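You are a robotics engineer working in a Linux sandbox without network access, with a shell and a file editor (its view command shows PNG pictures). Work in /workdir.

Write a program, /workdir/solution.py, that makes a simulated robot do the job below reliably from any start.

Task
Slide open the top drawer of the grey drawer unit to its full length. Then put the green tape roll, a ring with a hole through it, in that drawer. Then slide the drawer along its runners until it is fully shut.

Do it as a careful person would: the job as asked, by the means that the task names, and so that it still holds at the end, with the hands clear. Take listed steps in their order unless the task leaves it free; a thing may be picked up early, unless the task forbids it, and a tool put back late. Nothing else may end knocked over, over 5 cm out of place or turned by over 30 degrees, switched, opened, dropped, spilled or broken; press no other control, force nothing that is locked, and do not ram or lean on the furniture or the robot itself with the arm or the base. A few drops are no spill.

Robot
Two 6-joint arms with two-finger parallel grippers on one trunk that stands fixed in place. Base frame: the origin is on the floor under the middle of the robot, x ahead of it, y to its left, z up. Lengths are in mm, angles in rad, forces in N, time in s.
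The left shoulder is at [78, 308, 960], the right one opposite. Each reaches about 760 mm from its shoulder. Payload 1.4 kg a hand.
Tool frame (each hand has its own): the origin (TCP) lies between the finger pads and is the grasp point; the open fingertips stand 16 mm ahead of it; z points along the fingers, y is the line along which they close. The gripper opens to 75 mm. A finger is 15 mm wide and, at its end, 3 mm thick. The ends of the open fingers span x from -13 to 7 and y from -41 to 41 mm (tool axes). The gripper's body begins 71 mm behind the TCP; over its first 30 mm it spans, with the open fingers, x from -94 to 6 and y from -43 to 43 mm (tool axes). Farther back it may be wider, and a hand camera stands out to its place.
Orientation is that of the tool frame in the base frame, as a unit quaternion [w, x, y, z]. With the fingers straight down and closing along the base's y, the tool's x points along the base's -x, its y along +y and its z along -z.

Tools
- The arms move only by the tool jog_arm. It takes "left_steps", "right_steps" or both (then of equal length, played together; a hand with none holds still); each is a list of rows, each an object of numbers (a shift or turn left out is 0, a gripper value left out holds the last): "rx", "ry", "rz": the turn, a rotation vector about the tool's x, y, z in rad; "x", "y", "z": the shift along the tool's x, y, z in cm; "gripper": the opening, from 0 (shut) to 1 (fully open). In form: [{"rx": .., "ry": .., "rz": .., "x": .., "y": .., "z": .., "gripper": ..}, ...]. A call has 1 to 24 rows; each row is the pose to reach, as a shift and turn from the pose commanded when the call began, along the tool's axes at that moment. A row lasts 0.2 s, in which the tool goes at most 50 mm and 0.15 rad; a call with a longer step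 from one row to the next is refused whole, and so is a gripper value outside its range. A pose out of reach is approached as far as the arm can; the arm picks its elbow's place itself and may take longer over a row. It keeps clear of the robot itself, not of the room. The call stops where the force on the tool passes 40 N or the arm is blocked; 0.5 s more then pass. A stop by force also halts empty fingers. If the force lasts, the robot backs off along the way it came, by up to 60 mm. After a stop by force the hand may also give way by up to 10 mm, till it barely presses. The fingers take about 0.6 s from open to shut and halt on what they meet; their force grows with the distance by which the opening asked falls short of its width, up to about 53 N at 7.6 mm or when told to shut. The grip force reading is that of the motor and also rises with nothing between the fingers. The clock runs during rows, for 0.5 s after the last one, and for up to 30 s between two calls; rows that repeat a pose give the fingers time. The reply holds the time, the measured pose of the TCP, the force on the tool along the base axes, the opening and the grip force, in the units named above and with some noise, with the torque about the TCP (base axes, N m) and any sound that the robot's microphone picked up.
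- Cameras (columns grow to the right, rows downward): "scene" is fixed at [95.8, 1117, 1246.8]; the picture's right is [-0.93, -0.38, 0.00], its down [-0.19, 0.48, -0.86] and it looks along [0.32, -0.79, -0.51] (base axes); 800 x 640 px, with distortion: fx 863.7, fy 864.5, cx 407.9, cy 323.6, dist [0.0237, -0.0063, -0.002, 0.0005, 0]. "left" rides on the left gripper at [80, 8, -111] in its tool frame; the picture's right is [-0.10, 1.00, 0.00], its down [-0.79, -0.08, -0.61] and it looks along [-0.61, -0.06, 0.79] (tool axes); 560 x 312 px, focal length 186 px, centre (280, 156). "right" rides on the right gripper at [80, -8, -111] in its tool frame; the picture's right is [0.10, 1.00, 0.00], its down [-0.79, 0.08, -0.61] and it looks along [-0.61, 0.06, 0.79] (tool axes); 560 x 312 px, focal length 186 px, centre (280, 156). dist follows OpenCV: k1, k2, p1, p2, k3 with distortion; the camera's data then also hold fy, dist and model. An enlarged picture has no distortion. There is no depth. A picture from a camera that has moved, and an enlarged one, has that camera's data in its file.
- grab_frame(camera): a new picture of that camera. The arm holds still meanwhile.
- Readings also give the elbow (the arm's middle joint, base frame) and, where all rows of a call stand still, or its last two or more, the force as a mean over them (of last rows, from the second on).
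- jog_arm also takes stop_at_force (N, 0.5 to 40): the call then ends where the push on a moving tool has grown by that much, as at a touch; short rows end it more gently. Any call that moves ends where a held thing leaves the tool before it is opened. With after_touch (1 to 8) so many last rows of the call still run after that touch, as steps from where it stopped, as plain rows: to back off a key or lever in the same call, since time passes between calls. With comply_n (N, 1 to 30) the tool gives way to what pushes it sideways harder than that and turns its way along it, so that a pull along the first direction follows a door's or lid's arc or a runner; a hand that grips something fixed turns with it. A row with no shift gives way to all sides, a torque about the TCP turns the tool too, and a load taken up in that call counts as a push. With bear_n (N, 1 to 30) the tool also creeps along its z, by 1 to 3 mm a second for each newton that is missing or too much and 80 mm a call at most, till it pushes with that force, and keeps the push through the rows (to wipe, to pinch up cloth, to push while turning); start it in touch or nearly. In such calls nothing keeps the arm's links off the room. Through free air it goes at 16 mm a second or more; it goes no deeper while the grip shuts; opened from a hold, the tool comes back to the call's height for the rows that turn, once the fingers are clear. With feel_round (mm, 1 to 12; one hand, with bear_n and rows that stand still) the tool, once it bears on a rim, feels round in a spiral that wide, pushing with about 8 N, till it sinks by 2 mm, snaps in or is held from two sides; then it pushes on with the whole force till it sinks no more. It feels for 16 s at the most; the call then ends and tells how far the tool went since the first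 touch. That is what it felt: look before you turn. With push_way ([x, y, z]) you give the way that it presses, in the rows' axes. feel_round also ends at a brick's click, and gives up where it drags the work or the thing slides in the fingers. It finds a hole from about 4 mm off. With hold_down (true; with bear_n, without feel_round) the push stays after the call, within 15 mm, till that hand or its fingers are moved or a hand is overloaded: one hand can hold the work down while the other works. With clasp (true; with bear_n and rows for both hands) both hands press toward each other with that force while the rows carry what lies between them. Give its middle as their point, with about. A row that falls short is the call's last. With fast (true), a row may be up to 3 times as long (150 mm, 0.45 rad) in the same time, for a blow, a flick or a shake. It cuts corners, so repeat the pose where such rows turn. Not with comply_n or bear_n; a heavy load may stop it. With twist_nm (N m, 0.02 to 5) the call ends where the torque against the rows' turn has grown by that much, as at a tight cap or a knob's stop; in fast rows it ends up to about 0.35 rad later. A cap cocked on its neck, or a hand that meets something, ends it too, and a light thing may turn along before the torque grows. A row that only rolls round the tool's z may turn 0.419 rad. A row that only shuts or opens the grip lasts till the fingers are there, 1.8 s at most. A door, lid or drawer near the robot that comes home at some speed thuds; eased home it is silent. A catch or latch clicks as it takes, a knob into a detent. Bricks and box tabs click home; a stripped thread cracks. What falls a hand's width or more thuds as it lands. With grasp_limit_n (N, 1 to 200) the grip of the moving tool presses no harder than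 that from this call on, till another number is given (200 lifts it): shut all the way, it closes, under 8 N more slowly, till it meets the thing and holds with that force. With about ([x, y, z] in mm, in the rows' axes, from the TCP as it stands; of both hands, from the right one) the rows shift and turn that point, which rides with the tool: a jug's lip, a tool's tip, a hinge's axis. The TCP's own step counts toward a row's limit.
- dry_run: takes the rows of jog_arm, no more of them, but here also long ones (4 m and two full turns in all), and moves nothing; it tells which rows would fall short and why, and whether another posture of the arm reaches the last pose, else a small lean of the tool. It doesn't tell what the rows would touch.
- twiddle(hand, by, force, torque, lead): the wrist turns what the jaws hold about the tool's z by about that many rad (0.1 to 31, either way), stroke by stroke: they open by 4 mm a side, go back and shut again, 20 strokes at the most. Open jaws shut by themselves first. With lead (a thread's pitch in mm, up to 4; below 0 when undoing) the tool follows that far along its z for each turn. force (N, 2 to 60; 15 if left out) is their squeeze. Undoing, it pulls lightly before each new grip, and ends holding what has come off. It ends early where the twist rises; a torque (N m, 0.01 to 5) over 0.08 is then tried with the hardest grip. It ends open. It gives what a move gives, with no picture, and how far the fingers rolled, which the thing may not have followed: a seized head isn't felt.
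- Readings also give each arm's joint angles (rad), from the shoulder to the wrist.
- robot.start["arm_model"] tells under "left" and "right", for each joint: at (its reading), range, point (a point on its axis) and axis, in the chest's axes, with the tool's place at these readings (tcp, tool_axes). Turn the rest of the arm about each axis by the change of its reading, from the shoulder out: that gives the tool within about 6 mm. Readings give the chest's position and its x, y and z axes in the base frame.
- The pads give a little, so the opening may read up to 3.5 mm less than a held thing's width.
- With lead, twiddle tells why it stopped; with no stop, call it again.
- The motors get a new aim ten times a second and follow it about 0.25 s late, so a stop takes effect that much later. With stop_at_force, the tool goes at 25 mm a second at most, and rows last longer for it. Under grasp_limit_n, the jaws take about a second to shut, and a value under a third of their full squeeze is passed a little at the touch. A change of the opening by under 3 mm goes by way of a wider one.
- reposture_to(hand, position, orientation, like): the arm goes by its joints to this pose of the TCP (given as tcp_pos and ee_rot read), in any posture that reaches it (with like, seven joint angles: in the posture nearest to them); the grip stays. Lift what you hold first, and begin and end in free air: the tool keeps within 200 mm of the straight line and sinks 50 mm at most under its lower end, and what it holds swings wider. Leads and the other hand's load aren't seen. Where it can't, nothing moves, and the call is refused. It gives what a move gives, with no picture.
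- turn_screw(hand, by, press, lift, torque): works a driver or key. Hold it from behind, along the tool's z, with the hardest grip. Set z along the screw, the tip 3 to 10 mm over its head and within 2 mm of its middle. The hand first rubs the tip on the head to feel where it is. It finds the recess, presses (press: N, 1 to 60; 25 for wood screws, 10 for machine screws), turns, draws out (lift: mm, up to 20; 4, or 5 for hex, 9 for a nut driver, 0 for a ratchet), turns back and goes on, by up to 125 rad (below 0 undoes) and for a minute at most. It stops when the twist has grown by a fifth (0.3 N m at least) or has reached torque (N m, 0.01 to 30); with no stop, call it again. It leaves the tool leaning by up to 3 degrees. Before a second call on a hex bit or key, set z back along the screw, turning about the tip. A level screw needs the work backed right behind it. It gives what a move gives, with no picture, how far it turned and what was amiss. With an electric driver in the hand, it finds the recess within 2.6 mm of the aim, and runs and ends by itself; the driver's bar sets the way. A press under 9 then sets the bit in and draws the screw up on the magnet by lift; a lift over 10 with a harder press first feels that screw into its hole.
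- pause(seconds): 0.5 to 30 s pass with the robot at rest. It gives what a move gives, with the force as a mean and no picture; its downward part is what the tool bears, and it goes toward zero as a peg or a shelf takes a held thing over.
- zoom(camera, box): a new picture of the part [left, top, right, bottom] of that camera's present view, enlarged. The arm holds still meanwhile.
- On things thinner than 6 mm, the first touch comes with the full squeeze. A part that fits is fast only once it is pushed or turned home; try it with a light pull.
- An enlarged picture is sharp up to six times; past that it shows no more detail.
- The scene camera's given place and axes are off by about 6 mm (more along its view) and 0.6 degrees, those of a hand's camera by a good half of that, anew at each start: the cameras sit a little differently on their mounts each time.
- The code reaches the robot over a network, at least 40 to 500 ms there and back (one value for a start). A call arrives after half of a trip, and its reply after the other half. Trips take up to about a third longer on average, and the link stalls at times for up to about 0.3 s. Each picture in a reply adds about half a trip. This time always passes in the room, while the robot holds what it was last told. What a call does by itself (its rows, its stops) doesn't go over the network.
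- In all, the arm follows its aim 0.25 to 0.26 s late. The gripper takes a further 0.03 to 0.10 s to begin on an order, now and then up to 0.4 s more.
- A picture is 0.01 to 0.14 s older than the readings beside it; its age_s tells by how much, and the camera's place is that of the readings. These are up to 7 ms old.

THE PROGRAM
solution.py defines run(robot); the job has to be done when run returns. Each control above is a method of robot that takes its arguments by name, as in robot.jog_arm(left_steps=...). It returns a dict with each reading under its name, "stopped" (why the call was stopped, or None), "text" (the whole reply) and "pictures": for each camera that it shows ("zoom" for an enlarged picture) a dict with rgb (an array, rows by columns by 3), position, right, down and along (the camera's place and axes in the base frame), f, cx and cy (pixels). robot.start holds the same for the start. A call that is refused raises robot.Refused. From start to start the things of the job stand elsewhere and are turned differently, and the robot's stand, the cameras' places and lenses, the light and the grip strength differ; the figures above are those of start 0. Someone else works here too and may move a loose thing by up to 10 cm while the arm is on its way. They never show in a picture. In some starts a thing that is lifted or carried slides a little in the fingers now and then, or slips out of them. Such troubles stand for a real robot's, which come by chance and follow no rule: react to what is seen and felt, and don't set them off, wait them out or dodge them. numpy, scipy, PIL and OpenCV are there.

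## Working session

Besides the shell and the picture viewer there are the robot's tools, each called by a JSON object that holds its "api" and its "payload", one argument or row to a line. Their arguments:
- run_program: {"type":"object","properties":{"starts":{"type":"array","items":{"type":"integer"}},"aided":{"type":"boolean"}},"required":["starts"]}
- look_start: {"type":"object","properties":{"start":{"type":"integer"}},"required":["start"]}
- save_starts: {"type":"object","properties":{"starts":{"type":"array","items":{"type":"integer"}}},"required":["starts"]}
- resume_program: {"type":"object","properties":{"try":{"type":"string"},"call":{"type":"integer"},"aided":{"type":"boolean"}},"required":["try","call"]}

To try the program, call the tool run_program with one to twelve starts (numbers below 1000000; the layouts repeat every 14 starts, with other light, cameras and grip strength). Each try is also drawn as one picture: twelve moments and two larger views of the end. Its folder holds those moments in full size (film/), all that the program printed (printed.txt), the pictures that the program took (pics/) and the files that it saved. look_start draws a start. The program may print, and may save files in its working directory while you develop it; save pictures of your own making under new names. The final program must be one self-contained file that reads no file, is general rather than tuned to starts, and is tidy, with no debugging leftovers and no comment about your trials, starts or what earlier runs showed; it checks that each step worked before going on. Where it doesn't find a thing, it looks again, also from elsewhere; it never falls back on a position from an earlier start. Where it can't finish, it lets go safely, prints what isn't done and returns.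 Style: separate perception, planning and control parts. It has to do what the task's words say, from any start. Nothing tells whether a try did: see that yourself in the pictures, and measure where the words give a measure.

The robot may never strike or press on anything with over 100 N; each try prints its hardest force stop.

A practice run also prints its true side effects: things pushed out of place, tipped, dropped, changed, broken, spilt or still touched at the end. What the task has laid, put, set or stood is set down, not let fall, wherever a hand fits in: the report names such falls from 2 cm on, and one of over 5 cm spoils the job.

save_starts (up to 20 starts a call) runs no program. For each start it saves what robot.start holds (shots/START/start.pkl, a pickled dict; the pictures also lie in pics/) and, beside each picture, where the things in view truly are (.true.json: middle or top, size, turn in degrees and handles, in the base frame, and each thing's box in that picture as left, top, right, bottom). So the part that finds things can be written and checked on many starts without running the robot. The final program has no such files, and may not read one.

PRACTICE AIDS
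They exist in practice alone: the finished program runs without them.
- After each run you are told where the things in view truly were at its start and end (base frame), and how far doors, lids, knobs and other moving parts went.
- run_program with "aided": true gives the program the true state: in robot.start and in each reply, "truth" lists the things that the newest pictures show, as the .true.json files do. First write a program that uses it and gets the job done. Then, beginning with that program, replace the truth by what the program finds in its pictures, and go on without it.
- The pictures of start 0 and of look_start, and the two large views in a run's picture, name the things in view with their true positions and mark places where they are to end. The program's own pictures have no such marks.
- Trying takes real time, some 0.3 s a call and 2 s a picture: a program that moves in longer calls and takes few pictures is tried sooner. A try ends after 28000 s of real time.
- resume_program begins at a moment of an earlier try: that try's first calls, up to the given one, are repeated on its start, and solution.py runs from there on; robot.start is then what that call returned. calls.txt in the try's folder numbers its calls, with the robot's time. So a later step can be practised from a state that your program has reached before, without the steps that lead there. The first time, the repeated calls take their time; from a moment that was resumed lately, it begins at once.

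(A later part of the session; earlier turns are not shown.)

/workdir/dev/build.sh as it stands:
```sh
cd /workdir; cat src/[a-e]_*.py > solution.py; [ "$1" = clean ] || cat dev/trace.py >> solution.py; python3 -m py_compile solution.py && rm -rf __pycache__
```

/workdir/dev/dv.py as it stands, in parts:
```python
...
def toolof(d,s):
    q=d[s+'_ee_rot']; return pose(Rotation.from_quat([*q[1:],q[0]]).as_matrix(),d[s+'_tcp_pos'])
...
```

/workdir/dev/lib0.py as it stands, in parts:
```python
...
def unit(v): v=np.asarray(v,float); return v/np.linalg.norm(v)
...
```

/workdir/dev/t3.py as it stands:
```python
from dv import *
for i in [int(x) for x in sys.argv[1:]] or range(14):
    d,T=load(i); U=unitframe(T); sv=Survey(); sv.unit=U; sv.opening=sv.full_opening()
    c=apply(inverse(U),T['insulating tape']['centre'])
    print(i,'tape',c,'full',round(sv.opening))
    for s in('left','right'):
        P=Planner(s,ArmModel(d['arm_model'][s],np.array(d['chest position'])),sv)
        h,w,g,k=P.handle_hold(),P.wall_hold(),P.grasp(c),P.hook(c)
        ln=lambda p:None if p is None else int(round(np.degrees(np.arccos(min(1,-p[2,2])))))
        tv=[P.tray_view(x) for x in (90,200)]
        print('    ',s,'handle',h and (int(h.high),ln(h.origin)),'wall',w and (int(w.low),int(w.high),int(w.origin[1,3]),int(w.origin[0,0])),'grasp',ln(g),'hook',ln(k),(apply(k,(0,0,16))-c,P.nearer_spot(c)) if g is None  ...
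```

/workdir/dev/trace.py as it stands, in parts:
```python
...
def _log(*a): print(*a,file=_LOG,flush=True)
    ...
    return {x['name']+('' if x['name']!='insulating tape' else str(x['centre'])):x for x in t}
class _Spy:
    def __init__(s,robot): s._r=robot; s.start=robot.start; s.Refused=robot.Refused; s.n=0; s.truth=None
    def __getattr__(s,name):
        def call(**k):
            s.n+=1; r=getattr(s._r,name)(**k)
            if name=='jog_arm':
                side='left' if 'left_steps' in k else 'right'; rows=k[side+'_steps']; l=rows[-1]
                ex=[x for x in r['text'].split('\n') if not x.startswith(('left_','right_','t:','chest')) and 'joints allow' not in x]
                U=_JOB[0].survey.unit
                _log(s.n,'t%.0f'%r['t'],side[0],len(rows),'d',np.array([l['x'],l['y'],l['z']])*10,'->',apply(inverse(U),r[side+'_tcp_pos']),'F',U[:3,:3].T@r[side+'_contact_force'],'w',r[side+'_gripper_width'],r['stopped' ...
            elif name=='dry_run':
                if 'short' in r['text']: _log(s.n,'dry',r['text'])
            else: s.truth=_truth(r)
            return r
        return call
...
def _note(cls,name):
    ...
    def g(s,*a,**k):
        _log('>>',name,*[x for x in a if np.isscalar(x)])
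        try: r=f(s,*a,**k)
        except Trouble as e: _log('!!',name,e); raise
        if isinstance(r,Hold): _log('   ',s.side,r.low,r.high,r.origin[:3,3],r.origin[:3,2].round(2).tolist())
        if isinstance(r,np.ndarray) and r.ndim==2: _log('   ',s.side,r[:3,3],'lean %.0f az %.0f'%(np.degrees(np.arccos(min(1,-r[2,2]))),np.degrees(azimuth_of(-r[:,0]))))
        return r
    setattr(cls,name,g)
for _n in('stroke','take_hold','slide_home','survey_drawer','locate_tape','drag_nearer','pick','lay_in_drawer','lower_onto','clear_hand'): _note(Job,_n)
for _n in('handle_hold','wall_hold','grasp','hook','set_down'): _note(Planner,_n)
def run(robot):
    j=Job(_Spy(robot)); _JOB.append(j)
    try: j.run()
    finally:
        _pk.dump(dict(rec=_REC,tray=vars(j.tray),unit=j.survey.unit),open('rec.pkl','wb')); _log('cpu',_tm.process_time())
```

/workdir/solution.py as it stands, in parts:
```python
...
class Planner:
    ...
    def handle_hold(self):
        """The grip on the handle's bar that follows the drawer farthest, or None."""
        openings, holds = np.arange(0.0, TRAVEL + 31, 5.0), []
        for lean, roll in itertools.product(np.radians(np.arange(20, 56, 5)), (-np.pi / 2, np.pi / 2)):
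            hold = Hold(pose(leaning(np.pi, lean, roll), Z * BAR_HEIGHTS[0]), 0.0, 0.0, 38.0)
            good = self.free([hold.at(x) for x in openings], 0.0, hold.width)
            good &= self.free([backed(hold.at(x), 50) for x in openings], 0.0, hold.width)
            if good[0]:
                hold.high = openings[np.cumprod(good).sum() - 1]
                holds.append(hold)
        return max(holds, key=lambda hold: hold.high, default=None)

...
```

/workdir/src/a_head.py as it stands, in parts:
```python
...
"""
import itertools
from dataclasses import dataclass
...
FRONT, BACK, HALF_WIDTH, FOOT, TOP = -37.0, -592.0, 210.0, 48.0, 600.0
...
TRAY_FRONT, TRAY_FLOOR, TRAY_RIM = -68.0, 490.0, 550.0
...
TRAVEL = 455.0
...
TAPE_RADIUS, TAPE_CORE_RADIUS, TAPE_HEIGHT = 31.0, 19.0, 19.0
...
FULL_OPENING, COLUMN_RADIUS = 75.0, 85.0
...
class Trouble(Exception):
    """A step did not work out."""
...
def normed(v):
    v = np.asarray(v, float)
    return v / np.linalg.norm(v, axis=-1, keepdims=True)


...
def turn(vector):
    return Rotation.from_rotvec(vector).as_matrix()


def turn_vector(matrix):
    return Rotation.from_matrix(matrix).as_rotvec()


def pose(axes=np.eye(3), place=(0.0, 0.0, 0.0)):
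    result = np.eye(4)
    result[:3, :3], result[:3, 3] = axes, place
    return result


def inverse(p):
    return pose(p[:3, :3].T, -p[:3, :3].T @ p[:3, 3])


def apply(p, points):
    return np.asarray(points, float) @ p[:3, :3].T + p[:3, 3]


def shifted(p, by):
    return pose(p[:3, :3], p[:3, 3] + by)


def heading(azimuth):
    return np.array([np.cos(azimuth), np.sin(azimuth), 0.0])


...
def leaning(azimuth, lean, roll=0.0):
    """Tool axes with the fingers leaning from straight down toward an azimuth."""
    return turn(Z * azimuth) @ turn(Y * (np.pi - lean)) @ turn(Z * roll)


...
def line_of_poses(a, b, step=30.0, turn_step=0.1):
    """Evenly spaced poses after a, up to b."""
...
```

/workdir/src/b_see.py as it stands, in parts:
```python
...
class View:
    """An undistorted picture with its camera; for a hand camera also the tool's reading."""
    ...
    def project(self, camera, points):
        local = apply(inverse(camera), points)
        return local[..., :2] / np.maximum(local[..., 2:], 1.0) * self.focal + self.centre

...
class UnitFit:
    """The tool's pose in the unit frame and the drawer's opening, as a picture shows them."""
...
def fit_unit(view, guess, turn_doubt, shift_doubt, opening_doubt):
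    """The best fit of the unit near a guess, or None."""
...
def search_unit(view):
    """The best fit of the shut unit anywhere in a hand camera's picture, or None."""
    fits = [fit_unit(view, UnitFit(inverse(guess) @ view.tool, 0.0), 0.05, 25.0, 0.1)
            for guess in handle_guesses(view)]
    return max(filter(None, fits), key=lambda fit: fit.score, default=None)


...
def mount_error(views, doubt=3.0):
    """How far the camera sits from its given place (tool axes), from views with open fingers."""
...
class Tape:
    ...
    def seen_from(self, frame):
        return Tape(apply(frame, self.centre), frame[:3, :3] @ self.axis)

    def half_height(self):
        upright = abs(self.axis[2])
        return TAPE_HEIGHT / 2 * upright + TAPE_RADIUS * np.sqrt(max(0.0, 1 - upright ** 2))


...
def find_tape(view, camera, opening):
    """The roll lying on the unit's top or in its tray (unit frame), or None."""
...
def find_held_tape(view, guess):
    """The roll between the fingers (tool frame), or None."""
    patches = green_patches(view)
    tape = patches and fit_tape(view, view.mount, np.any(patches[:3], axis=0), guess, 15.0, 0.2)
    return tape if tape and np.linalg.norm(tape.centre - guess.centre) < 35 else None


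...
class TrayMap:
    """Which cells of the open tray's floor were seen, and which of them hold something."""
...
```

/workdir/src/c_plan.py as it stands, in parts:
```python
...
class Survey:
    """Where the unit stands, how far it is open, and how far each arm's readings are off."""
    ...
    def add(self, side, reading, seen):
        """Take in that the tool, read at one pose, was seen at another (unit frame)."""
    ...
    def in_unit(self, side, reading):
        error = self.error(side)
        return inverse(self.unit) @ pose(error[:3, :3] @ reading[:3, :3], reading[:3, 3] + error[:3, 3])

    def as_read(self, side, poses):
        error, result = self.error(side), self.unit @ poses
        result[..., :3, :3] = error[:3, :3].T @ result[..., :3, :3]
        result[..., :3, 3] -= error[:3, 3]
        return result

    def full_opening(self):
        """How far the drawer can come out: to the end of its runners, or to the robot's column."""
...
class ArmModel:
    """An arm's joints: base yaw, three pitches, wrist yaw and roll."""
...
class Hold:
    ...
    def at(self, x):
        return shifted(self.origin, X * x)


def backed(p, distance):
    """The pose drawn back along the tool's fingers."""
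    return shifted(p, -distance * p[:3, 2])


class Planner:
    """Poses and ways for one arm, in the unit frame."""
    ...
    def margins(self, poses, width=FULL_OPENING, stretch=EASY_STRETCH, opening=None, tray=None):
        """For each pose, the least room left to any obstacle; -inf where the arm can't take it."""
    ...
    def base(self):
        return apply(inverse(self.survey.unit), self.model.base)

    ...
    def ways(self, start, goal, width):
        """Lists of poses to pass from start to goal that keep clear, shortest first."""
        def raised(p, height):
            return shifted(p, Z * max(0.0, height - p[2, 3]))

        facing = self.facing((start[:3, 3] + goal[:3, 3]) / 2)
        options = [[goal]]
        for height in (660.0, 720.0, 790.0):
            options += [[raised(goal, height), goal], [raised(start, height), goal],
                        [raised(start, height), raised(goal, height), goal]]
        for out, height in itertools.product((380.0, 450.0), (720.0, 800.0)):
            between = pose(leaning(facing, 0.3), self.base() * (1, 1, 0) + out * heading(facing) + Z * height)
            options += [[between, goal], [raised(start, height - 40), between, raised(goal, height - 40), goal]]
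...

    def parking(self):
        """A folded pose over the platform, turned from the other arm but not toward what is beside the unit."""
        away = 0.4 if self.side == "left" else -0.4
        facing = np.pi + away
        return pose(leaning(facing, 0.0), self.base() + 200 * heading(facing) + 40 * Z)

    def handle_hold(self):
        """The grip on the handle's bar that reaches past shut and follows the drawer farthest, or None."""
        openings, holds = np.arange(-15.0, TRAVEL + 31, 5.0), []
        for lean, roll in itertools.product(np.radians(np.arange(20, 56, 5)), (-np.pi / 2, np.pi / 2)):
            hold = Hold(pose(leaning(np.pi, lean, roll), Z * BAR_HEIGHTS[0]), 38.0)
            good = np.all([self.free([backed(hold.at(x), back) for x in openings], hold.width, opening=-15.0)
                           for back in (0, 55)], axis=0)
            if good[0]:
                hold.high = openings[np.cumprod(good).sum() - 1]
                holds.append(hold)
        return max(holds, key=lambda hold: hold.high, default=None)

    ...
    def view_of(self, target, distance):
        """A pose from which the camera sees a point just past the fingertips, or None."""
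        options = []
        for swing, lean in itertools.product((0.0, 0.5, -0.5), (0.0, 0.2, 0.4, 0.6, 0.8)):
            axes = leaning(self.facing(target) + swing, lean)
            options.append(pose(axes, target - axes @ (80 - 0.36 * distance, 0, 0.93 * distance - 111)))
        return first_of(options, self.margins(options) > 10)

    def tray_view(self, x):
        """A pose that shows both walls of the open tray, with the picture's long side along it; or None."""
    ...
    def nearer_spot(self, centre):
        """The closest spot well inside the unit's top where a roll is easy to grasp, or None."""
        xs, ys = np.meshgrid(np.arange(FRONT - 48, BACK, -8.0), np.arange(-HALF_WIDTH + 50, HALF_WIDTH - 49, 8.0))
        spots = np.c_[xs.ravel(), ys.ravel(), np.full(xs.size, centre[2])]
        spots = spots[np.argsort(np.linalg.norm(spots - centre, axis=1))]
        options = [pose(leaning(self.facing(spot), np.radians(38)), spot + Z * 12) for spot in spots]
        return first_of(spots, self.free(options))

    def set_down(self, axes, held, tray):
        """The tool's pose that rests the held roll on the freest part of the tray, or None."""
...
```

```bash
cd /workdir && python3 - <<'E'
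def sub(f,a,b,n=1):
    s=open(f).read(); assert s.count(a)>=1,(f,a); s=s.replace(a,b,n); open(f,'w').write(s)
C='src/c_plan.py'
sub(C,'''    def parking(self):
        """A folded pose over the platform, turned from the other arm but not toward what is beside the unit."""
        away = 0.4 if self.side == "left" else -0.4
        facing = np.pi + away
        return''','''    def parking(self, home):
        """A folded pose, turned from the other arm as far as the lane or the home pose shows room."""
        facings = np.pi + np.linspace(0.4, -1.0, 8) * (1 if self.side == "left" else -1)
        aside = abs(self.base()[1] + 300 * np.sin(facings))
        facing = facings[(aside <= max(self.LANE_HALF - 45, abs(home[1, 3]), aside.min())).argmax()]
        return''')
sub(C,'''        openings, holds = np.arange(-15.0, TRAVEL + 31, 5.0), []''','''        openings, holds = np.arange(0.0, TRAVEL + 31, 5.0), []''')
sub(C,'''hold.width, opening=-15.0)
                           for back in (0, 55)], axis=0)
            if good[0]:''','''hold.width, opening=0.0)
                           for back in (0, 55)], axis=0)
            if good[0] and np.isfinite(self.margins(hold.at(-25.0))[0]):''')
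E
cat > src/d_ctl.py <<'E'
# ======================================================================================
# Control
# ======================================================================================

class Arm:
    """One arm with its camera. Poses here are as the motors read them, in the base frame.

    The joints are soft, so the pose commanded (aim) is kept apart from the pose reached (tool).
    """

    def __init__(self, robot, side):
        self.robot, self.side = robot, side
        self.mount_error = np.zeros(3)
        self.finger_views = []
        self._read(robot.start)
        self.home = self.aim = self.tool
        self.size = robot.start["pictures"][side]["rgb"].shape[1::-1]

    def _read(self, reply):
        w, x, y, z = reply[f"{self.side}_ee_rot"]
        self.tool = pose(Rotation.from_quat([x, y, z, w]).as_matrix(), reply[f"{self.side}_tcp_pos"])
        self.width = reply[f"{self.side}_gripper_width"]

    def _steps(self, aims, width=None):
        rows = []
        for step in inverse(self.aim) @ np.reshape(aims, (-1, 4, 4)):
            values = [*step[:3, 3] / 10, *turn_vector(step[:3, :3])]
            rows.append(dict(zip(("x", "y", "z", "rx", "ry", "rz"), map(float, values))))
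            if width is not None:
                rows[-1]["gripper"] = width / FULL_OPENING
        return {f"{self.side}_steps": rows}

    @property
    def lag(self):
        return self.aim[:3, 3] - self.tool[:3, 3]

    @property
    def here(self):
        """The pose from which to plan small steps: the place reached, the axes commanded."""
        return shifted(self.aim, -self.lag)

    def follow(self, aims, width=None):
        """Command poses, one a row. Tells whether all were in reach; raises Trouble at a stop."""
        for first in range(0, len(aims), 24):
            rows = aims[first:first + 24]
            reply = self.robot.jog_arm(**self._steps(rows, width))
            self._read(reply)
            if reply["stopped"]:
                self.aim = self.tool
                raise Trouble(f"the {self.side} arm {reply['stopped']}")
            short = re.search(r"out of reach.*?row (\d+)", reply["text"])
            if short:
                self.aim = rows[int(short[1]) - 2] if int(short[1]) > 1 else self.aim
                return False
            self.aim = rows[-1]
        return True

    def can_pass(self, stops):
        return "fall short" not in self.robot.dry_run(**self._steps(stops))["text"]

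    def push(self, by, step):
        """Shift the aim, whatever the tool makes of it. Tells whether that was in reach."""
        return self.follow(line_of_poses(self.aim, shifted(self.aim, by), step))

    def move(self, stops, step=30.0, within=6.0, width=None):
        """Go in straight lines through stops, and correct what the soft joints leave over."""
        goal = stops[-1][:3, 3]
        lead = self.lag * (np.linalg.norm(goal - self.tool[:3, 3]) < 60)
        aims = itertools.pairwise([self.aim] + [shifted(stop, lead) for stop in stops])
        self.follow(np.concatenate([line_of_poses(a, b, step) for a, b in aims]), width)
        for gain in (1.0, 0.9, 0.8, 0.7):
            miss = goal - self.tool[:3, 3]
            if not within < np.linalg.norm(miss) < 40 or not self.push(gain * miss, step):
                break
        if np.linalg.norm(goal - self.tool[:3, 3]) > within + 10:
            raise Trouble(f"the {self.side} arm did not reach its goal")

    def set_fingers(self, width):
        self.follow([self.aim], width)
        return self.width

    def view(self, around=None, times=1.0):
        """A picture of the whole view, or enlarged around a pixel."""
        half = np.array(self.size) / 2
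        middle = half if around is None else np.clip(around, half / times, 2 * half - half / times)
        box = [int(round(v)) for v in (*middle - half / times, *middle + half / times)]
        picture = self.robot.zoom(camera=self.side, box=box)["pictures"]["zoom"]
        if around is None and self.width > FULL_OPENING - 1 and len(self.finger_views) < 4:
            self.finger_views.append(View(picture, self.tool))
            self.mount_error = mount_error(self.finger_views)
        return View(picture, self.tool, self.mount_error, self.width)


E
sed -i 's/^import itertools$/import itertools\nimport re/' src/a_head.py
cat > src/e_job.py <<'E'
# ======================================================================================
# The job
# ======================================================================================

class Job:
    """The steps of the job. Poses here are in the unit frame."""

    def __init__(self, robot):
        self.robot = robot
        self.survey = Survey()
        self.arms = {side: Arm(robot, side) for side in ("left", "right")}
        chest = np.array(robot.start["chest position"])
        self.planners = {side: Planner(side, ArmModel(robot.start["arm_model"][side], chest), self.survey)
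                         for side in self.arms}
        self.side, self.parked = None, set()
        self.tray = self.wide_view = self.held = None

    # ---- The working arm ----

    @property
    def arm(self):
        return self.arms[self.side]

    @property
    def planner(self):
        return self.planners[self.side]

    @property
    def tool(self):
        return self.survey.in_unit(self.side, self.arm.tool)

    @property
    def here(self):
        return self.survey.in_unit(self.side, self.arm.here)

    def move(self, *stops, **options):
        self.arm.move([self.survey.as_read(self.side, stop) for stop in stops], **options)

    def travel(self, goal, width=None):
        """Go to a pose by a way that keeps clear of the unit and of the robot itself."""
        for stops in self.planner.ways(self.here, goal, max(width or 0, self.arm.width)):
            if self.arm.can_pass(self.survey.as_read(self.side, np.array(stops))):
                return self.move(*stops, width=width)
        raise Trouble(f"no clear way for the {self.side} arm")

    def go_home(self):
        self.travel(self.survey.in_unit(self.side, self.arm.home), FULL_OPENING)

    def use(self, side):
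        """Work with one arm from now on, with the other folded out of its way."""
        for other in set(self.arms) - {side} - self.parked:
            if other == self.side:
                self.go_home()
            arm = self.arms[other]
            parking = self.planners[other].parking(self.survey.in_unit(other, arm.home))
            arm.move([raised(arm.here, 900.0), self.survey.as_read(other, parking)], 45.0, 30.0)
            self.parked.add(other)
        self.side = side
        if side in self.parked:
            self.arm.move([raised(self.arm.home, 900.0)], 45.0, 30.0)
            self.parked.remove(side)

    def plan_with_either(self, plan):
        """Make a plan with the working arm or else the other one, and take that arm."""
        for side in sorted(self.arms, key=lambda side: side != self.side):
            result = plan(self.planners[side])
            if result is not None:
                self.use(side)
                return result
        return None

    # ---- Looking ----

    def look(self):
        """Take a picture and fit the unit to it. Tells whether the fit is good."""
        survey = self.survey
        self.wide_view = view = self.arm.view()
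        doubts = (0.025, 6.0) if self.side in survey.errors else (0.06, 22.0)
        fit = fit_unit(view, UnitFit(self.tool, survey.opening), *doubts, survey.opening_doubt)
        if fit is None or fit.score < 40 or fit.share < 0.5:
            return False
        survey.add(self.side, view.tool, fit.tool)
        survey.opening = fit.opening
        return True

    def look_from(self, goal, width=None):
        """Go to a pose and look; if the unit is not made out, again from close by."""
        for aside in ((0, 0, 0), (0, 0, 25), (15, 20, 45), (15, -20, 45)):
            self.travel(shifted(goal, aside), width)
            if self.look():
                return
        raise Trouble("the drawer unit was not made out")

    def find_unit(self):
        for swing, lean in ((0.0, 0.0), (0.0, 0.3), (0.6, 0.2), (-0.6, 0.2), (0.0, -0.25)):
            sightings = []
            for side, arm in self.arms.items():
                if swing or lean:
                    arm.move([pose(leaning(swing, lean), arm.home[:3, 3] + 30 * Z)], within=40.0)
                view = arm.view()
                sightings.append((search_unit(view) or UnitFit(view.tool, 0.0), side, view.tool))
            fit, side, reading = max(sightings, key=lambda entry: entry[0].score * entry[0].share)
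            if fit.score > 45 and fit.share > 0.6:
                self.survey.add(side, reading, fit.tool)
                self.survey.errors.clear()
                return
        raise Trouble("the drawer unit was not found")

    def look_into_drawer(self, share):
        """Look down on the open drawer, from a share of the way between its back and its front."""
        goal = self.planner.tray_view(share * (TRAY_FRONT + self.survey.opening))
        if goal is None:
            raise Trouble("no place to look into the drawer from")
        self.look_from(goal, 0.0)
        return self.wide_view, self.tool @ self.wide_view.mount

    def tape_in(self, view):
        return find_tape(view, self.tool @ view.mount, self.survey.opening)

    def locate_tape(self):
        """Find the roll: from here, by the scene camera, then from over the top and the tray."""
        tape = self.tape_in(self.arm.view())
        if tape is None:
            rows, columns = self.robot.start["pictures"]["scene"]["rgb"].shape[:2]
            view = View(self.robot.zoom(camera="scene", box=[0, 0, columns, rows])["pictures"]["zoom"])
            tape = find_tape(view, inverse(self.survey.unit) @ view.camera, self.survey.opening)
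        for target in ((-150, 0, TOP), (100, 0, TRAY_FLOOR), (-250, 0, TOP), (280, 0, TRAY_FLOOR)):
            goal = None if tape else self.planner.view_of(np.array(target), 370.0)
            if goal is not None:
                self.travel(goal, FULL_OPENING)
                self.look()
                tape = self.tape_in(self.wide_view)
        if tape is None:
            raise Trouble("the green tape roll was not found")
        return tape

    def close_view(self, point):
        """An enlarged picture around a point given in the tool frame."""
        return self.arm.view(self.wide_view.project(self.wide_view.mount, point), 2.0)

    def sight_tape(self, expected):
        """The roll seen from close by. Raises Trouble if it is not about where expected."""
        tape = self.tape_in(self.close_view(apply(inverse(self.tool), expected.centre)))
        if tape is None or np.linalg.norm(tape.centre - expected.centre) > 30:
            raise Trouble("the roll is not where it was seen")
        return tape

    # ---- Sliding the drawer ----

    def take_hold(self, hold, x):
        """Grip the drawer at x along a hold; with x None, wherever the handle is."""
        def goal():
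            return hold.at(self.survey.opening if x is None else x)

        if self.side not in self.survey.errors:
            self.look_from(backed(goal(), 130), FULL_OPENING)
        self.look_from(backed(goal(), 55), hold.width)
        self.move(backed(goal(), 28), step=12.0, within=3.0)
        self.move(goal(), step=8.0, within=4.0)
        if not 7 < self.arm.set_fingers(0.0) < 18:
            self.let_go(hold)
            raise Trouble("the grip on the drawer missed")

    def let_go(self, hold):
        self.arm.set_fingers(hold.width)
        self.move(backed(self.here, 50), step=15.0, within=12.0)

    def slide(self, distance, step):
        """Shift the aim of the hand that holds the drawer along the runners.

        Tells whether the drawer holds it back.
        """
        survey = self.survey
        way, before = survey.unit[:3, 0], self.arm.tool[:3, 3]
        try:
            in_reach = self.arm.push(way * distance, step)
        finally:
            survey.opening = float(np.clip(survey.opening + (self.arm.tool[:3, 3] - before) @ way, 0, TRAVEL))
            survey.opening_doubt = 10.0
        if self.arm.width < 5:
            raise Trouble("the drawer slipped from the fingers")
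        return not in_reach or np.sign(distance) * self.arm.lag @ way > 30

    def choose_hold(self, sense):
        """The hold for the next stroke, where along it to grip, and how far it can take the drawer."""
        opening = self.survey.opening
        handles = {side: planner.handle_hold() for side, planner in self.planners.items()}
        side = max(handles, key=lambda side: handles[side].high + 60 * (side == self.side) if handles[side] else -1)
        handle = handles[side]
        if handle is None:
            raise Trouble("the handle is out of reach")
        if opening < handle.high - (40 if sense > 0 else 0):
            self.use(side)
            return handle, None, handle.high - opening if sense > 0 else np.inf
        wall = self.plan_with_either(Planner.wall_hold)
        if wall is None:
            raise Trouble("the drawer's walls are out of reach")
        if sense > 0:
            return wall, wall.low, wall.high - wall.low
        start = min(wall.high, TRAY_FRONT + opening - 30)
        return wall, start, min(start - wall.low, opening - handle.high + 45)

    def stroke(self, sense):
        """One stroke out (sense 1) or in (-1). Tells whether the drawer came to its stop."""
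        hold, start, room = self.choose_hold(sense)
        self.take_hold(hold, start)
        try:
            left = self.survey.full_opening() - self.survey.opening if sense > 0 else self.survey.opening
            to_end = left + 10 < room
            distance = left - 20 if to_end else min(room, left - 30)
            if sense > 0 and self.survey.opening < 15:
                self.slide(60.0, 2.5)
                distance -= 60.0
            if distance > 0:
                self.slide(sense * distance, 10.0)
            return to_end and any(self.slide(sense * more, 2.5) for more in (55.0, 15.0, 15.0))
        finally:
            self.arm.push(-0.9 * self.arm.lag, 6.0)
            self.let_go(hold)

    def slide_to_stop(self, sense):
        if not any(self.stroke(sense) for _ in range(5)):
            raise Trouble("the drawer did not come to its stop")

    def open_drawer(self):
        self.slide_to_stop(1)
        views = [self.look_into_drawer(share) for share in (0.55, 0.25)]
        full = self.survey.full_opening()
        if self.survey.opening < full - 15:
            raise Trouble(f"the drawer is only {self.survey.opening:.0f} mm open")
        if full < TRAVEL - 10:
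            print(f"  the drawer's front is against the robot's column, about {full:.0f} of {TRAVEL:.0f} mm out")
        self.survey.opening, self.survey.opening_doubt = full, 2.0
        self.tray = TrayMap(full)
        for view, camera in views:
            self.tray.add(view, camera)

    def shut_drawer(self):
        self.slide_to_stop(-1)
        self.survey.opening_doubt = 5.0
        self.look_from(self.here)
        if self.survey.opening > 2.5:
            raise Trouble(f"the drawer is still {self.survey.opening:.0f} mm open")

    # ---- Moving the roll ----

    def close_in(self, tape, goal, distances):
        """Approach a pose that was planned for the roll, and follow what the camera shows of the roll."""
        offset = goal[:3, 3] - tape.centre
        for distance in distances:
            tape = self.sight_tape(tape)
            goal = pose(goal[:3, :3], tape.centre + offset)
            if not np.isfinite(self.planner.margins(goal, stretch=Planner.FULL_STRETCH)[0]):
                raise Trouble("the roll lies farther off than it seemed")
            self.move(backed(goal, distance), step=8.0, within=2.0)
        return tape, goal

    def drag_nearer(self, tape):
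        """Draw a roll that lies too far for a grasp closer, with the fingertips in its hole."""
        hook = self.plan_with_either(lambda planner: planner.hook(tape.centre))
        spot = self.planner.nearer_spot(tape.centre)
        if hook is None or spot is None:
            raise Trouble("the roll is out of reach")
        self.travel(backed(hook, 60), 0.0)
        self.look()
        try:
            tape, hook = self.close_in(tape, hook, (24.0, 0.0))
            way = spot - tape.centre
            for goal in line_of_poses(hook, shifted(hook, (way + 12 * normed(way)) * (1, 1, 0)), 22.0):
                self.move(goal, step=6.0, within=5.0)
        finally:
            self.rise()

    def rise(self):
        above = shifted(self.here, Z * 25)
        self.move(above, backed(above, 45), step=10.0, within=12.0)

    def pick(self, tape):
        """Grasp the roll and lift it a little. Tells whether it was near enough for that."""
        tray = self.tray if tape.centre[2] < TRAY_RIM else None
        grasp = self.plan_with_either(lambda planner: planner.grasp(tape.centre, tray))
        if grasp is None:
            return False
        self.travel(backed(grasp, 70), FULL_OPENING)
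        self.look()
        try:
            tape, grasp = self.close_in(tape, grasp, (28.0, 0.0))
            held = self.sight_tape(tape).seen_from(inverse(self.tool))
            if np.linalg.norm(held.centre - apply(inverse(grasp), tape.centre)) > 9:
                raise Trouble("the roll is not well between the fingers")
            if self.arm.set_fingers(0.0) < 2 * TAPE_RADIUS - 9:
                raise Trouble("the grasp on the roll missed")
        except Trouble:
            self.release()
            raise
        self.held = Tape(held.centre * (1, 0, 1), held.axis)
        self.carry(shifted(self.here, Z * 16), step=5.0)
        return True

    def carry(self, *stops, **options):
        """Move with the roll, and see how it sits in the fingers then."""
        try:
            self.move(*stops, **options)
        finally:
            if self.arm.width < TAPE_RADIUS:
                self.held = None
        if self.held is None:
            raise Trouble("the roll slipped from the fingers")
        self.held = find_held_tape(self.close_view(self.held.centre), self.held) or self.held

    def release(self):
        self.arm.set_fingers(FULL_OPENING)
        self.held = None
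        self.rise()

    def lower_onto(self, floor):
        tape = self.held.seen_from(self.tool)
        self.move(shifted(self.here, Z * (floor - 2 + tape.half_height() - tape.centre[2])), step=5.0)
        self.release()

    def lay_in_drawer(self):
        here = self.here
        rest = self.planner.set_down(here[:3, :3], self.held, self.tray)
        if rest is None:
            raise Trouble("no free place in the drawer is in reach")
        over = raised(shifted(rest, Z * 80), here[2, 3])
        self.carry(raised(here, over[2, 3]), over, shifted(rest, Z * 25), step=18.0)
        self.look()
        self.move(shifted(rest, Z * 15), step=8.0, within=4.0)
        self.lower_onto(TRAY_FLOOR)

    def stow_tape(self):
        for _ in range(4):
            if self.held is not None:
                break
            tape = self.locate_tape()
            if not self.pick(tape):
                if tape.centre[2] < TRAY_RIM:
                    return
                self.drag_nearer(tape)
        if self.held is None:
            raise Trouble("the roll stays out of reach")
        self.lay_in_drawer()
        if self.locate_tape().centre[2] > TRAY_RIM:
            raise Trouble("the roll is not in the drawer")

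    # ---- All steps ----

    def clear_hand(self):
        if self.held is not None:
            self.lower_onto(TOP if self.held.seen_from(self.tool).centre[0] < FRONT else TRAY_FLOOR)
        if self.side is not None:
            self.go_home()

    def attempt(self, step, tries):
        for _ in range(tries):
            try:
                step()
                return True
            except (Trouble, self.robot.Refused) as trouble:
                print(f"  {trouble}")
        return False

    def run(self):
        steps = [("find the drawer unit", self.find_unit, 1),
                 ("open the top drawer fully", self.open_drawer, 4),
                 ("put the green tape roll in the drawer", self.stow_tape, 8),
                 ("shut the drawer", self.shut_drawer, 4)]
        while steps and self.attempt(*steps[0][1:]):
            print(f"Done: {steps.pop(0)[0]}")
        self.attempt(self.clear_hand, 2)
        for name, _, _ in steps:
            print(f"Not done: {name}")


def run(robot):
    Job(robot).run()
E
python3 - <<'E'
def sub(f,a,b,n=1):
    s=open(f).read(); assert s.count(a)>=1,(f,a); s=s.replace(a,b,n); open(f,'w').write(s)
C='/workdir/src/c_plan.py'
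sub(C,'''        def raised(p, height):
            return shifted(p, Z * max(0.0, height - p[2, 3]))

''','')
sub(C,'''def backed(p, distance):
    """The pose drawn back along the tool's fingers."""
    return shifted(p, -distance * p[:3, 2])


''','')
sub('/workdir/src/a_head.py','def heading(azimuth):','''def raised(p, height):
    return shifted(p, Z * max(0.0, height - p[2, 3]))


def backed(p, distance):
    """The pose drawn back along the tool's fingers."""
    return shifted(p, -distance * p[:3, 2])


def heading(azimuth):''')
T='/workdir/dev/trace.py'
sub(T,"('stroke','take_hold','slide_home','survey_drawer','locate_tape'","('stroke','take_hold','slide','look_into_drawer','locate_tape'")
sub(T,"tray=vars(j.tray)","tray=j.tray and vars(j.tray)")
sub(T,"""'F',U[:3,:3].T@r[side+'_contact_force'],'w'""","""*_lag(side,l,r,U),'F',(U[:3,:3].T@r[side+'_contact_force']).round().astype(int),'w'""")
sub(T,"""'d',np.array([l['x'],l['y'],l['z']])*10,'->',apply(inverse(U),r[side+'_tcp_pos']),""","""_JOB[0].survey.in_unit(side,pose(place=r[side+'_tcp_pos']))[:3,3],""")
sub(T,"class _Spy:","""def _lag(side,l,r,U):
    a=_JOB[0].arms[side].aim@pose(turn([l['rx'],l['ry'],l['rz']]),np.array([l['x'],l['y'],l['z']])*10); q=r[side+'_ee_rot']
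    return 'lag',U[:3,:3].T@(a[:3,3]-r[side+'_tcp_pos']),np.degrees(turn_vector(Rotation.from_quat([*q[1:],q[0]]).as_matrix().T@a[:3,:3]))
class _Spy:""")
sub(T,"('left_','right_','t:','chest')","('left_','right_','t:','chest','stop')")
sub(T,"""if 'short' in r['text']: _log(s.n,'dry',r['text'])""","""if 'short' in r['text']: _log(s.n,'dry',r['text'][24:130])""")
sub(T,"""        _log('>>',name,*[x for x in a if np.isscalar(x)])""","""        if cls is Job: _log('>>',name,*[round(x,2) for x in a if np.isscalar(x)])""")
sub(T,"_log('   ',s.side,r.low","_log('   ',name,s.side,r.low")
sub(T,"_log('   ',s.side,r[:3,3]","_log('   ',name,s.side,r[:3,3]")
sub('/workdir/dev/t3.py',"P.parking()","P.parking(sv.in_unit(s,toolof(d,s)))")
E
sh dev/build.sh; cd dev; python3 t3.py 0 2 3 7 9
```

```text
0 tape [-215.7 -171.8  609. ] full 455
     left handle (330, 20) wall (70, 240, -172, 1) grasp 0 hook 35  tv (14, [90.0, -51.0, 723.0]) (14, [200.0, -51.0, 723.0]) park 
     right handle None wall (255, 355, 172, 1) grasp None hook None  tv park [509.3 183.4]
2 tape [-367.  -87.  609.] full 413
     left handle (280, 20) wall (70, 190, -172, 1) grasp 40 hook 35  tv (14, [90.0, -51.0, 723.0]) (14, [200.0, -51.0, 723.0]) park 
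     right handle None wall (210, 310, 172, 1) grasp None hook None  tv park [459.3 182.5]
3 tape [-121.6  -90.5  609. ] full 434
     left handle (285, 20) wall (35, 325, 172, -1) grasp 0 hook 35  tv (14, [90.0, -51.0, 723.0]) (14, [200.0, -51.0, 723.0]) park 
     right handle None wall (255, 335, 172, 1) grasp None hook None  tv park [509.6 232.6]
7 tape [-183.   26.  609.] full 433
     left handle None wall (70, 330, -172, 1) grasp None hook None  tv park [ 279.8 -272.1]
     right handle (165, 35) wall (70, 330, 172, 1) grasp None hook 50 (array([-3.8, -1.3,  1.5]), array([-117.,   40.,  609.])) tv (14, [90.0, 51.0, 723.0]) (14, [200.0, 51.0, 723.0]) park 
9 tape [-128.  -57.  609.] full 455
     left handle None wall (130, 355, -172, 1) grasp None hook None  tv park [ 329.9 -322.1]
     right handle (185, 45) wall (75, 355, 172, 1) grasp None hook 55 (array([-3.7, -1.5,  1.5]), array([-85.,  40., 609.])) tv (14, [90.0, 51.0, 723.0]) (14, [200.0, 51.0, 723.0]) park 
```

{"api": "run_program", "payload": {
  "starts": [0,7],
  "aided": true
}}

```text
start 0: the program ran to its end; ended at 105 s after 55 calls; force stops 0; side effects: none; picture: runs/009_start0/film.png
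truly, at the start (base frame, mm): top drawer unit drawer middle [647.0, 435.0, 503.0], slid to 0.0 (shut 0.0, open 455.0); insulating tape middle [507.0, 539.0, 609.0], turned -120.0 degrees; pliers middle [158.0, 615.0, 758.0], turned 15.0 degrees; test key middle [267.0, 755.0, 769.0], slid to -0.0 (shut 0.0, open 2.0); cell tester middle [232.0, 763.0, 759.0], turned -45.0 degrees; pencil middle [321.0, 781.0, 754.0], turned -37.0 degrees; parts scale middle [-7.0, 467.0, 759.0], turned -45.0 degrees; pen pot middle [410.0, 820.0, 799.0], turned -45.0 degrees
truly, at the end (base frame, mm): top drawer unit drawer middle [325.0, 113.0, 503.0], slid to 454.4 (shut 0.0, open 455.0); insulating tape middle [507.0, 539.0, 609.0], turned -120.0 degrees; top drawer unit drawer inside top [368.0, 156.0, 490.0], turned -45.0 degrees; pliers middle [158.0, 615.0, 758.0], turned 15.0 degrees; test key middle [267.0, 755.0, 769.0], slid to -0.0 (shut 0.0, open 2.0); cell tester middle [232.0, 763.0, 759.0], turned -45.0 degrees; pencil middle [321.0, 781.0, 754.0], turned -37.0 degrees; parts scale middle [-7.0, 467.0, 759.0], turned -45.0 degrees; pen pot middle [410.0, 820.0, 799.0], turned -45.0 degrees; insulating tape middle [362.0, 162.0, 500.0], turned -45.0 degrees
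truly, parts that move: top drawer unit drawer slides from 0 (shut) to 455 (open) mm: 0 at the start, 0 to 455 on the way, 454.4 at the end; test key slides from 0 (shut) to 2 (open) mm: -0 at the start, -0 to -0 on the way, -0 at the end; middle drawer unit drawer slides from 0 (shut) to 455 (open) mm: 0 at the start, 0 to 0 on the way, 0 at the end
Done: find the drawer unit
Done: open the top drawer fully
  the roll is out of reach
  the roll is out of reach
  the roll is out of reach
  the roll is out of reach
  the roll is out of reach
  the roll is out of reach
  the roll is out of reach
  the roll is out of reach
Not done: put the green tape roll in the drawer
Not done: shut the drawer

start 7: the program ran to its end; ended at 513 s after 397 calls; force stops 0; side effects: none; picture: runs/009_start7/film.png
truly, at the start (base frame, mm): top drawer unit drawer middle [765.0, -50.0, 503.0], slid to 0.0 (shut 0.0, open 455.0); insulating tape middle [707.0, -76.0, 609.0], turned -124.0 degrees; parts scale tare button middle [239.0, 380.0, 769.0], slid to -0.0 (shut 0.0, open 2.0); parts scale middle [325.0, 435.0, 759.0], turned -90.0 degrees; pliers middle [547.0, 423.0, 758.0], turned -30.0 degrees
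truly, at the end (base frame, mm): top drawer unit drawer middle [584.0, -50.0, 503.0], slid to 180.5 (shut 0.0, open 455.0); parts scale tare button middle [239.0, 380.0, 769.0], slid to -0.0 (shut 0.0, open 2.0); parts scale middle [325.0, 435.0, 759.0], turned -90.0 degrees; usb stick middle [514.0, -130.0, 495.0], turned -70.0 degrees; block battery middle [594.0, -140.0, 515.0], turned -90.0 degrees; pliers middle [547.0, 423.0, 758.0], turned -30.0 degrees
truly, parts that move: top drawer unit drawer slides from 0 (shut) to 455 (open) mm: 0 at the start, 0 to 433 on the way, 180.5 at the end; parts scale tare button slides from 0 (shut) to 2 (open) mm: -0 at the start, -0 to -0 on the way, -0 at the end; middle drawer unit drawer slides from 0 (shut) to 455 (open) mm: 0 at the start, 0 to 0 on the way, 0 at the end
Done: find the drawer unit
  the drawer's front is against the robot's column, about 434 of 455 mm out
Done: open the top drawer fully
  the right arm stopped in row 4 (right hand): the arm was blocked (hand on something outside); the commanded pose is now the measured one
  the right arm stopped in row 4 (right hand): the arm was blocked (hand on something outside); the commanded pose is now the measured one
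Done: put the green tape roll in the drawer
  the drawer did not come to its stop
  the drawer did not come to its stop
  the drawer did not come to its stop
  the drawer did not come to its stop
Not done: shut the drawer
```

```bash
cd /workdir && head -75 runs/009_start0/trace.txt | cut -c1-210
```

```text
>> stroke 1
    handle_hold left 0.0 330.0 [  0.   0. 516.] [-0.34, 0.0, -0.94]
3 t14 r 8 [ 506.1  173.8 1000.6] lag [ 2.9 -1.2 -0.6] [-0.1 -0.1 -0. ] F [-5  3  2] w 74.9  
>> take_hold
5 t17 l 10 [ 45.7  -0.7 640.6] lag [-1.2  0.7 -2.4] [-0.5  0.5  0.3] F [ 2 -5  4] w 75.0  
6   FIT score 104 share 0.74 open -0.0 true 0.0 chg [4.1 2.2 4.8] [ 6.5 10.8  1.1 -0. ] yaw -133.5 mount [-2.   3.1  2.5]
8 t21 l 3 [ 18.7   0.2 572. ] lag [ 0.1 -0.2 -4.4] [ 0.4 -0.2  0.1] F [ 2 -3  4] w 37.9  
9   FIT score 98 share 0.66 open 0.0 true 0.0 chg [ 0.5  0.5 -0.5] [ 1.2  0.  -0.8  0. ] yaw -133.1 mount [-2.   3.1  2.5]
10 t24 l 3 [  9.2   1.8 541.9] lag [ 0.5 -2.  -3.9] [ 0.5  0.3 -0.2] F [ 3 -4  6] w 37.9  
11 t25 l 4 [  0.2  -0.6 516.4] lag [ 0.4 -1.4 -4.3] [0.4 0.  0.1] F [ 3 -3  4] w 37.9  
12 t26 l 1 [  1.1   0.  516. ] lag [-0.6 -2.  -3.9] [0.1 0.  0.1] F [ 1 -1  3] w 12.0  
>> slide 60.0 2.5
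13 t32 l 24 [ 35.4  -0.6 516. ] lag [22.8 -1.4 -3.9] [ 5.  -0.5  0. ] F [-5  0 -1] w 12.0  
14 t33 l 1 [ 36.8  -0.5 515.9] lag [23.7 -1.5 -3.8] [ 4.9 -0.6  0.2] F [-6  0  0] w 12.0  
>> slide 270.0 10.0
15 t39 l 24 [274.  -11.9 523.5] lag [ 26.6   9.9 -11.4] [ 6.5 -2.6  0.1] F [-6 -4  5] w 12.0  
16 t40 l 3 [302.6 -12.9 524.2] lag [ 28.   10.9 -12.1] [ 6.8 -3.1  0.2] F [-7 -7 10] w 12.0  
17 t42 l 5 [299.3 -12.9 523.3] lag [ 6.1  1.1 -0.3] [ 2.8 -0.4  0.3] F [1 2 0] w 12.0  
18 t43 l 1 [304.7 -14.  521.8] lag [0.7 2.1 1.2] [ 0.8 -0.7  0.2] F [ 1  2 -2] w 37.9  
19 t45 l 4 [319.5 -13.3 565.6] lag [2.9 1.5 4.4] [ 0.4 -0.5 -0. ] F [ 0  2 -3] w 37.9  
>> stroke 1
    handle_hold left 0.0 340.0 [  0.   0. 516.] [-0.34, 0.0, -0.94]
    wall_hold left 70.0 255.0 [   0. -172.  536.] [-0.0, 0.0, -1.0]
>> take_hold 70.0
21 t52 l 24 [  69.4 -171.1  593.5] lag [ 0.6 -0.9 -2.5] [-0.3  0.  -0.2] F [0 0 0] w 44.9  
22   FIT score 51 share 0.66 open 301.5 true 307.8 chg [-3.2  1.9  0.4] [  2.4 -18.2   2.7   0. ] yaw -133.1 mount [-2.   3.1  2.5]
23 t55 l 4 [  68.6 -173.8  563.6] lag [ 2.   0.9 -2.1] [0.  0.4 0.1] F [ 0 -1  1] w 44.9  
24 t56 l 4 [  69.1 -172.   536.8] lag [ 2.9  0.9 -2.9] [0.1 0.2 0. ] F [ 1 -2  3] w 44.9  
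25 t58 l 1 [  68.9 -171.8  536.4] lag [ 3.1  0.6 -2.5] [0.4 0.3 0.2] F [ 1 -1  3] w 11.6  
>> slide 133.51 10.0
26 t61 l 14 [ 196.2 -180.9  536.1] lag [ 9.3  9.8 -2.2] [2.4 2.1 0.4] F [-5 -6  9] w 11.6  
>> slide 55.0 2.5
27 t67 l 22 [ 216.7 -185.9  533.8] lag [43.8 14.7  0.1] [ 5.4 11.9  0.2] F [-19  -9  15] w 12.1  
28 t69 l 7 [ 214.7 -183.2  534.7] lag [ 6.4 -1.2 -0.9] [1.1 2.3 0.3] F [4 5 3] w 12.1  
29 t70 l 1 [ 217.8 -182.4  534.2] lag [ 3.3 -2.  -0.4] [0.1 0.7 0. ] F [1 1 0] w 45.3  
30 t72 l 4 [ 220.4 -186.1  581.7] lag [0.6 1.7 2.1] [0.4 0.4 0. ] F [-1  1 -3] w 45.3  
>> look_into_drawer 0.55
32 t77 l 21 [209.6 -52.4 719.8] lag [0.1 1.  2.8] [-0.6 -0.1  0.2] F [-1  0 -1] w 0.0  
33   FIT score 118 share 0.73 open 457.7 true 454.4 chg [ 2.8 -2.5 -0.4] [ 5.7  9.3 -5.6  8.5] yaw -134.1 mount [-2.   3.1  2.5]
>> look_into_drawer 0.25
35 t81 l 4 [ 99.5 -49.8 725.1] lag [-2.1 -1.6 -2.4] [-0.2  0.8  0.3] F [ 2 -4  3] w 0.0  
36   FIT score 164 share 0.79 open 459.4 true 454.4 chg [-0.1  1.2 -0. ] [-2.3 -3.8  0.5  1.7] yaw -134.2 mount [-2.   3.1  2.5]
>> locate_tape
37   TAPE None true (array([-213.2, -161.4,  609. ]), 0) (array([157.6,  -1.3, 500. ]), 0)
38   TAPE (array([-210.1, -154. ,  591.3]), [-0.01, -0.04, 1.0]) true (array([-213.2, -161.4,  609. ]), 0) (array([157.6,  -1.3, 500. ]), 0)
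>> pick
>> drag_nearer
!! drag_nearer the roll is out of reach
>> locate_tape
39   TAPE None true (array([-213.2, -161.4,  609. ]), 0) (array([157.6,  -1.3, 500. ]), 0)
40   TAPE (array([-210. , -153.5,  590.8]), [-0.01, -0.04, 1.0]) true (array([-213.2, -161.4,  609. ]), 0) (array([157.6,  -1.3, 500. ]), 0)
>> pick
>> drag_nearer
!! drag_nearer the roll is out of reach
>> locate_tape
41   TAPE None true (array([-213.2, -161.4,  609. ]), 0) (array([157.6,  -1.3, 500. ]), 0)
42   TAPE (array([-210. , -153. ,  590.4]), [-0.01, -0.04, 1.0]) true (array([-213.2, -161.4,  609. ]), 0) (array([157.6,  -1.3, 500. ]), 0)
>> pick
>> drag_nearer
!! drag_nearer the roll is out of reach
>> locate_tape
43   TAPE None true (array([-213.2, -161.4,  609. ]), 0) (array([157.6,  -1.3, 500. ]), 0)
44   TAPE (array([-210.2, -154.6,  591.8]), [-0.01, -0.03, 1.0]) true (array([-213.2, -161.4,  609. ]), 0) (array([157.6,  -1.3, 500. ]), 0)
>> pick
>> drag_nearer
!! drag_nearer the roll is out of reach
>> locate_tape
45   TAPE None true (array([-213.2, -161.4,  609. ]), 0) (array([157.6,  -1.3, 500. ]), 0)
46   TAPE (array([-210.2, -154.2,  591.5]), [-0.01, -0.04, 1.0]) true (array([-213.2, -161.4,  609. ]), 0) (array([157.6,  -1.3, 500. ]), 0)
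>> pick
>> drag_nearer
!! drag_nearer the roll is out of reach
>> locate_tape
47   TAPE None true (array([-213.2, -161.4,  609. ]), 0) (array([157.6,  -1.3, 500. ]), 0)
48   TAPE (array([-210.3, -154.8,  592. ]), [-0.01, -0.04, 1.0]) true (array([-213.2, -161.4,  609. ]), 0) (array([157.6,  -1.3, 500. ]), 0)
```

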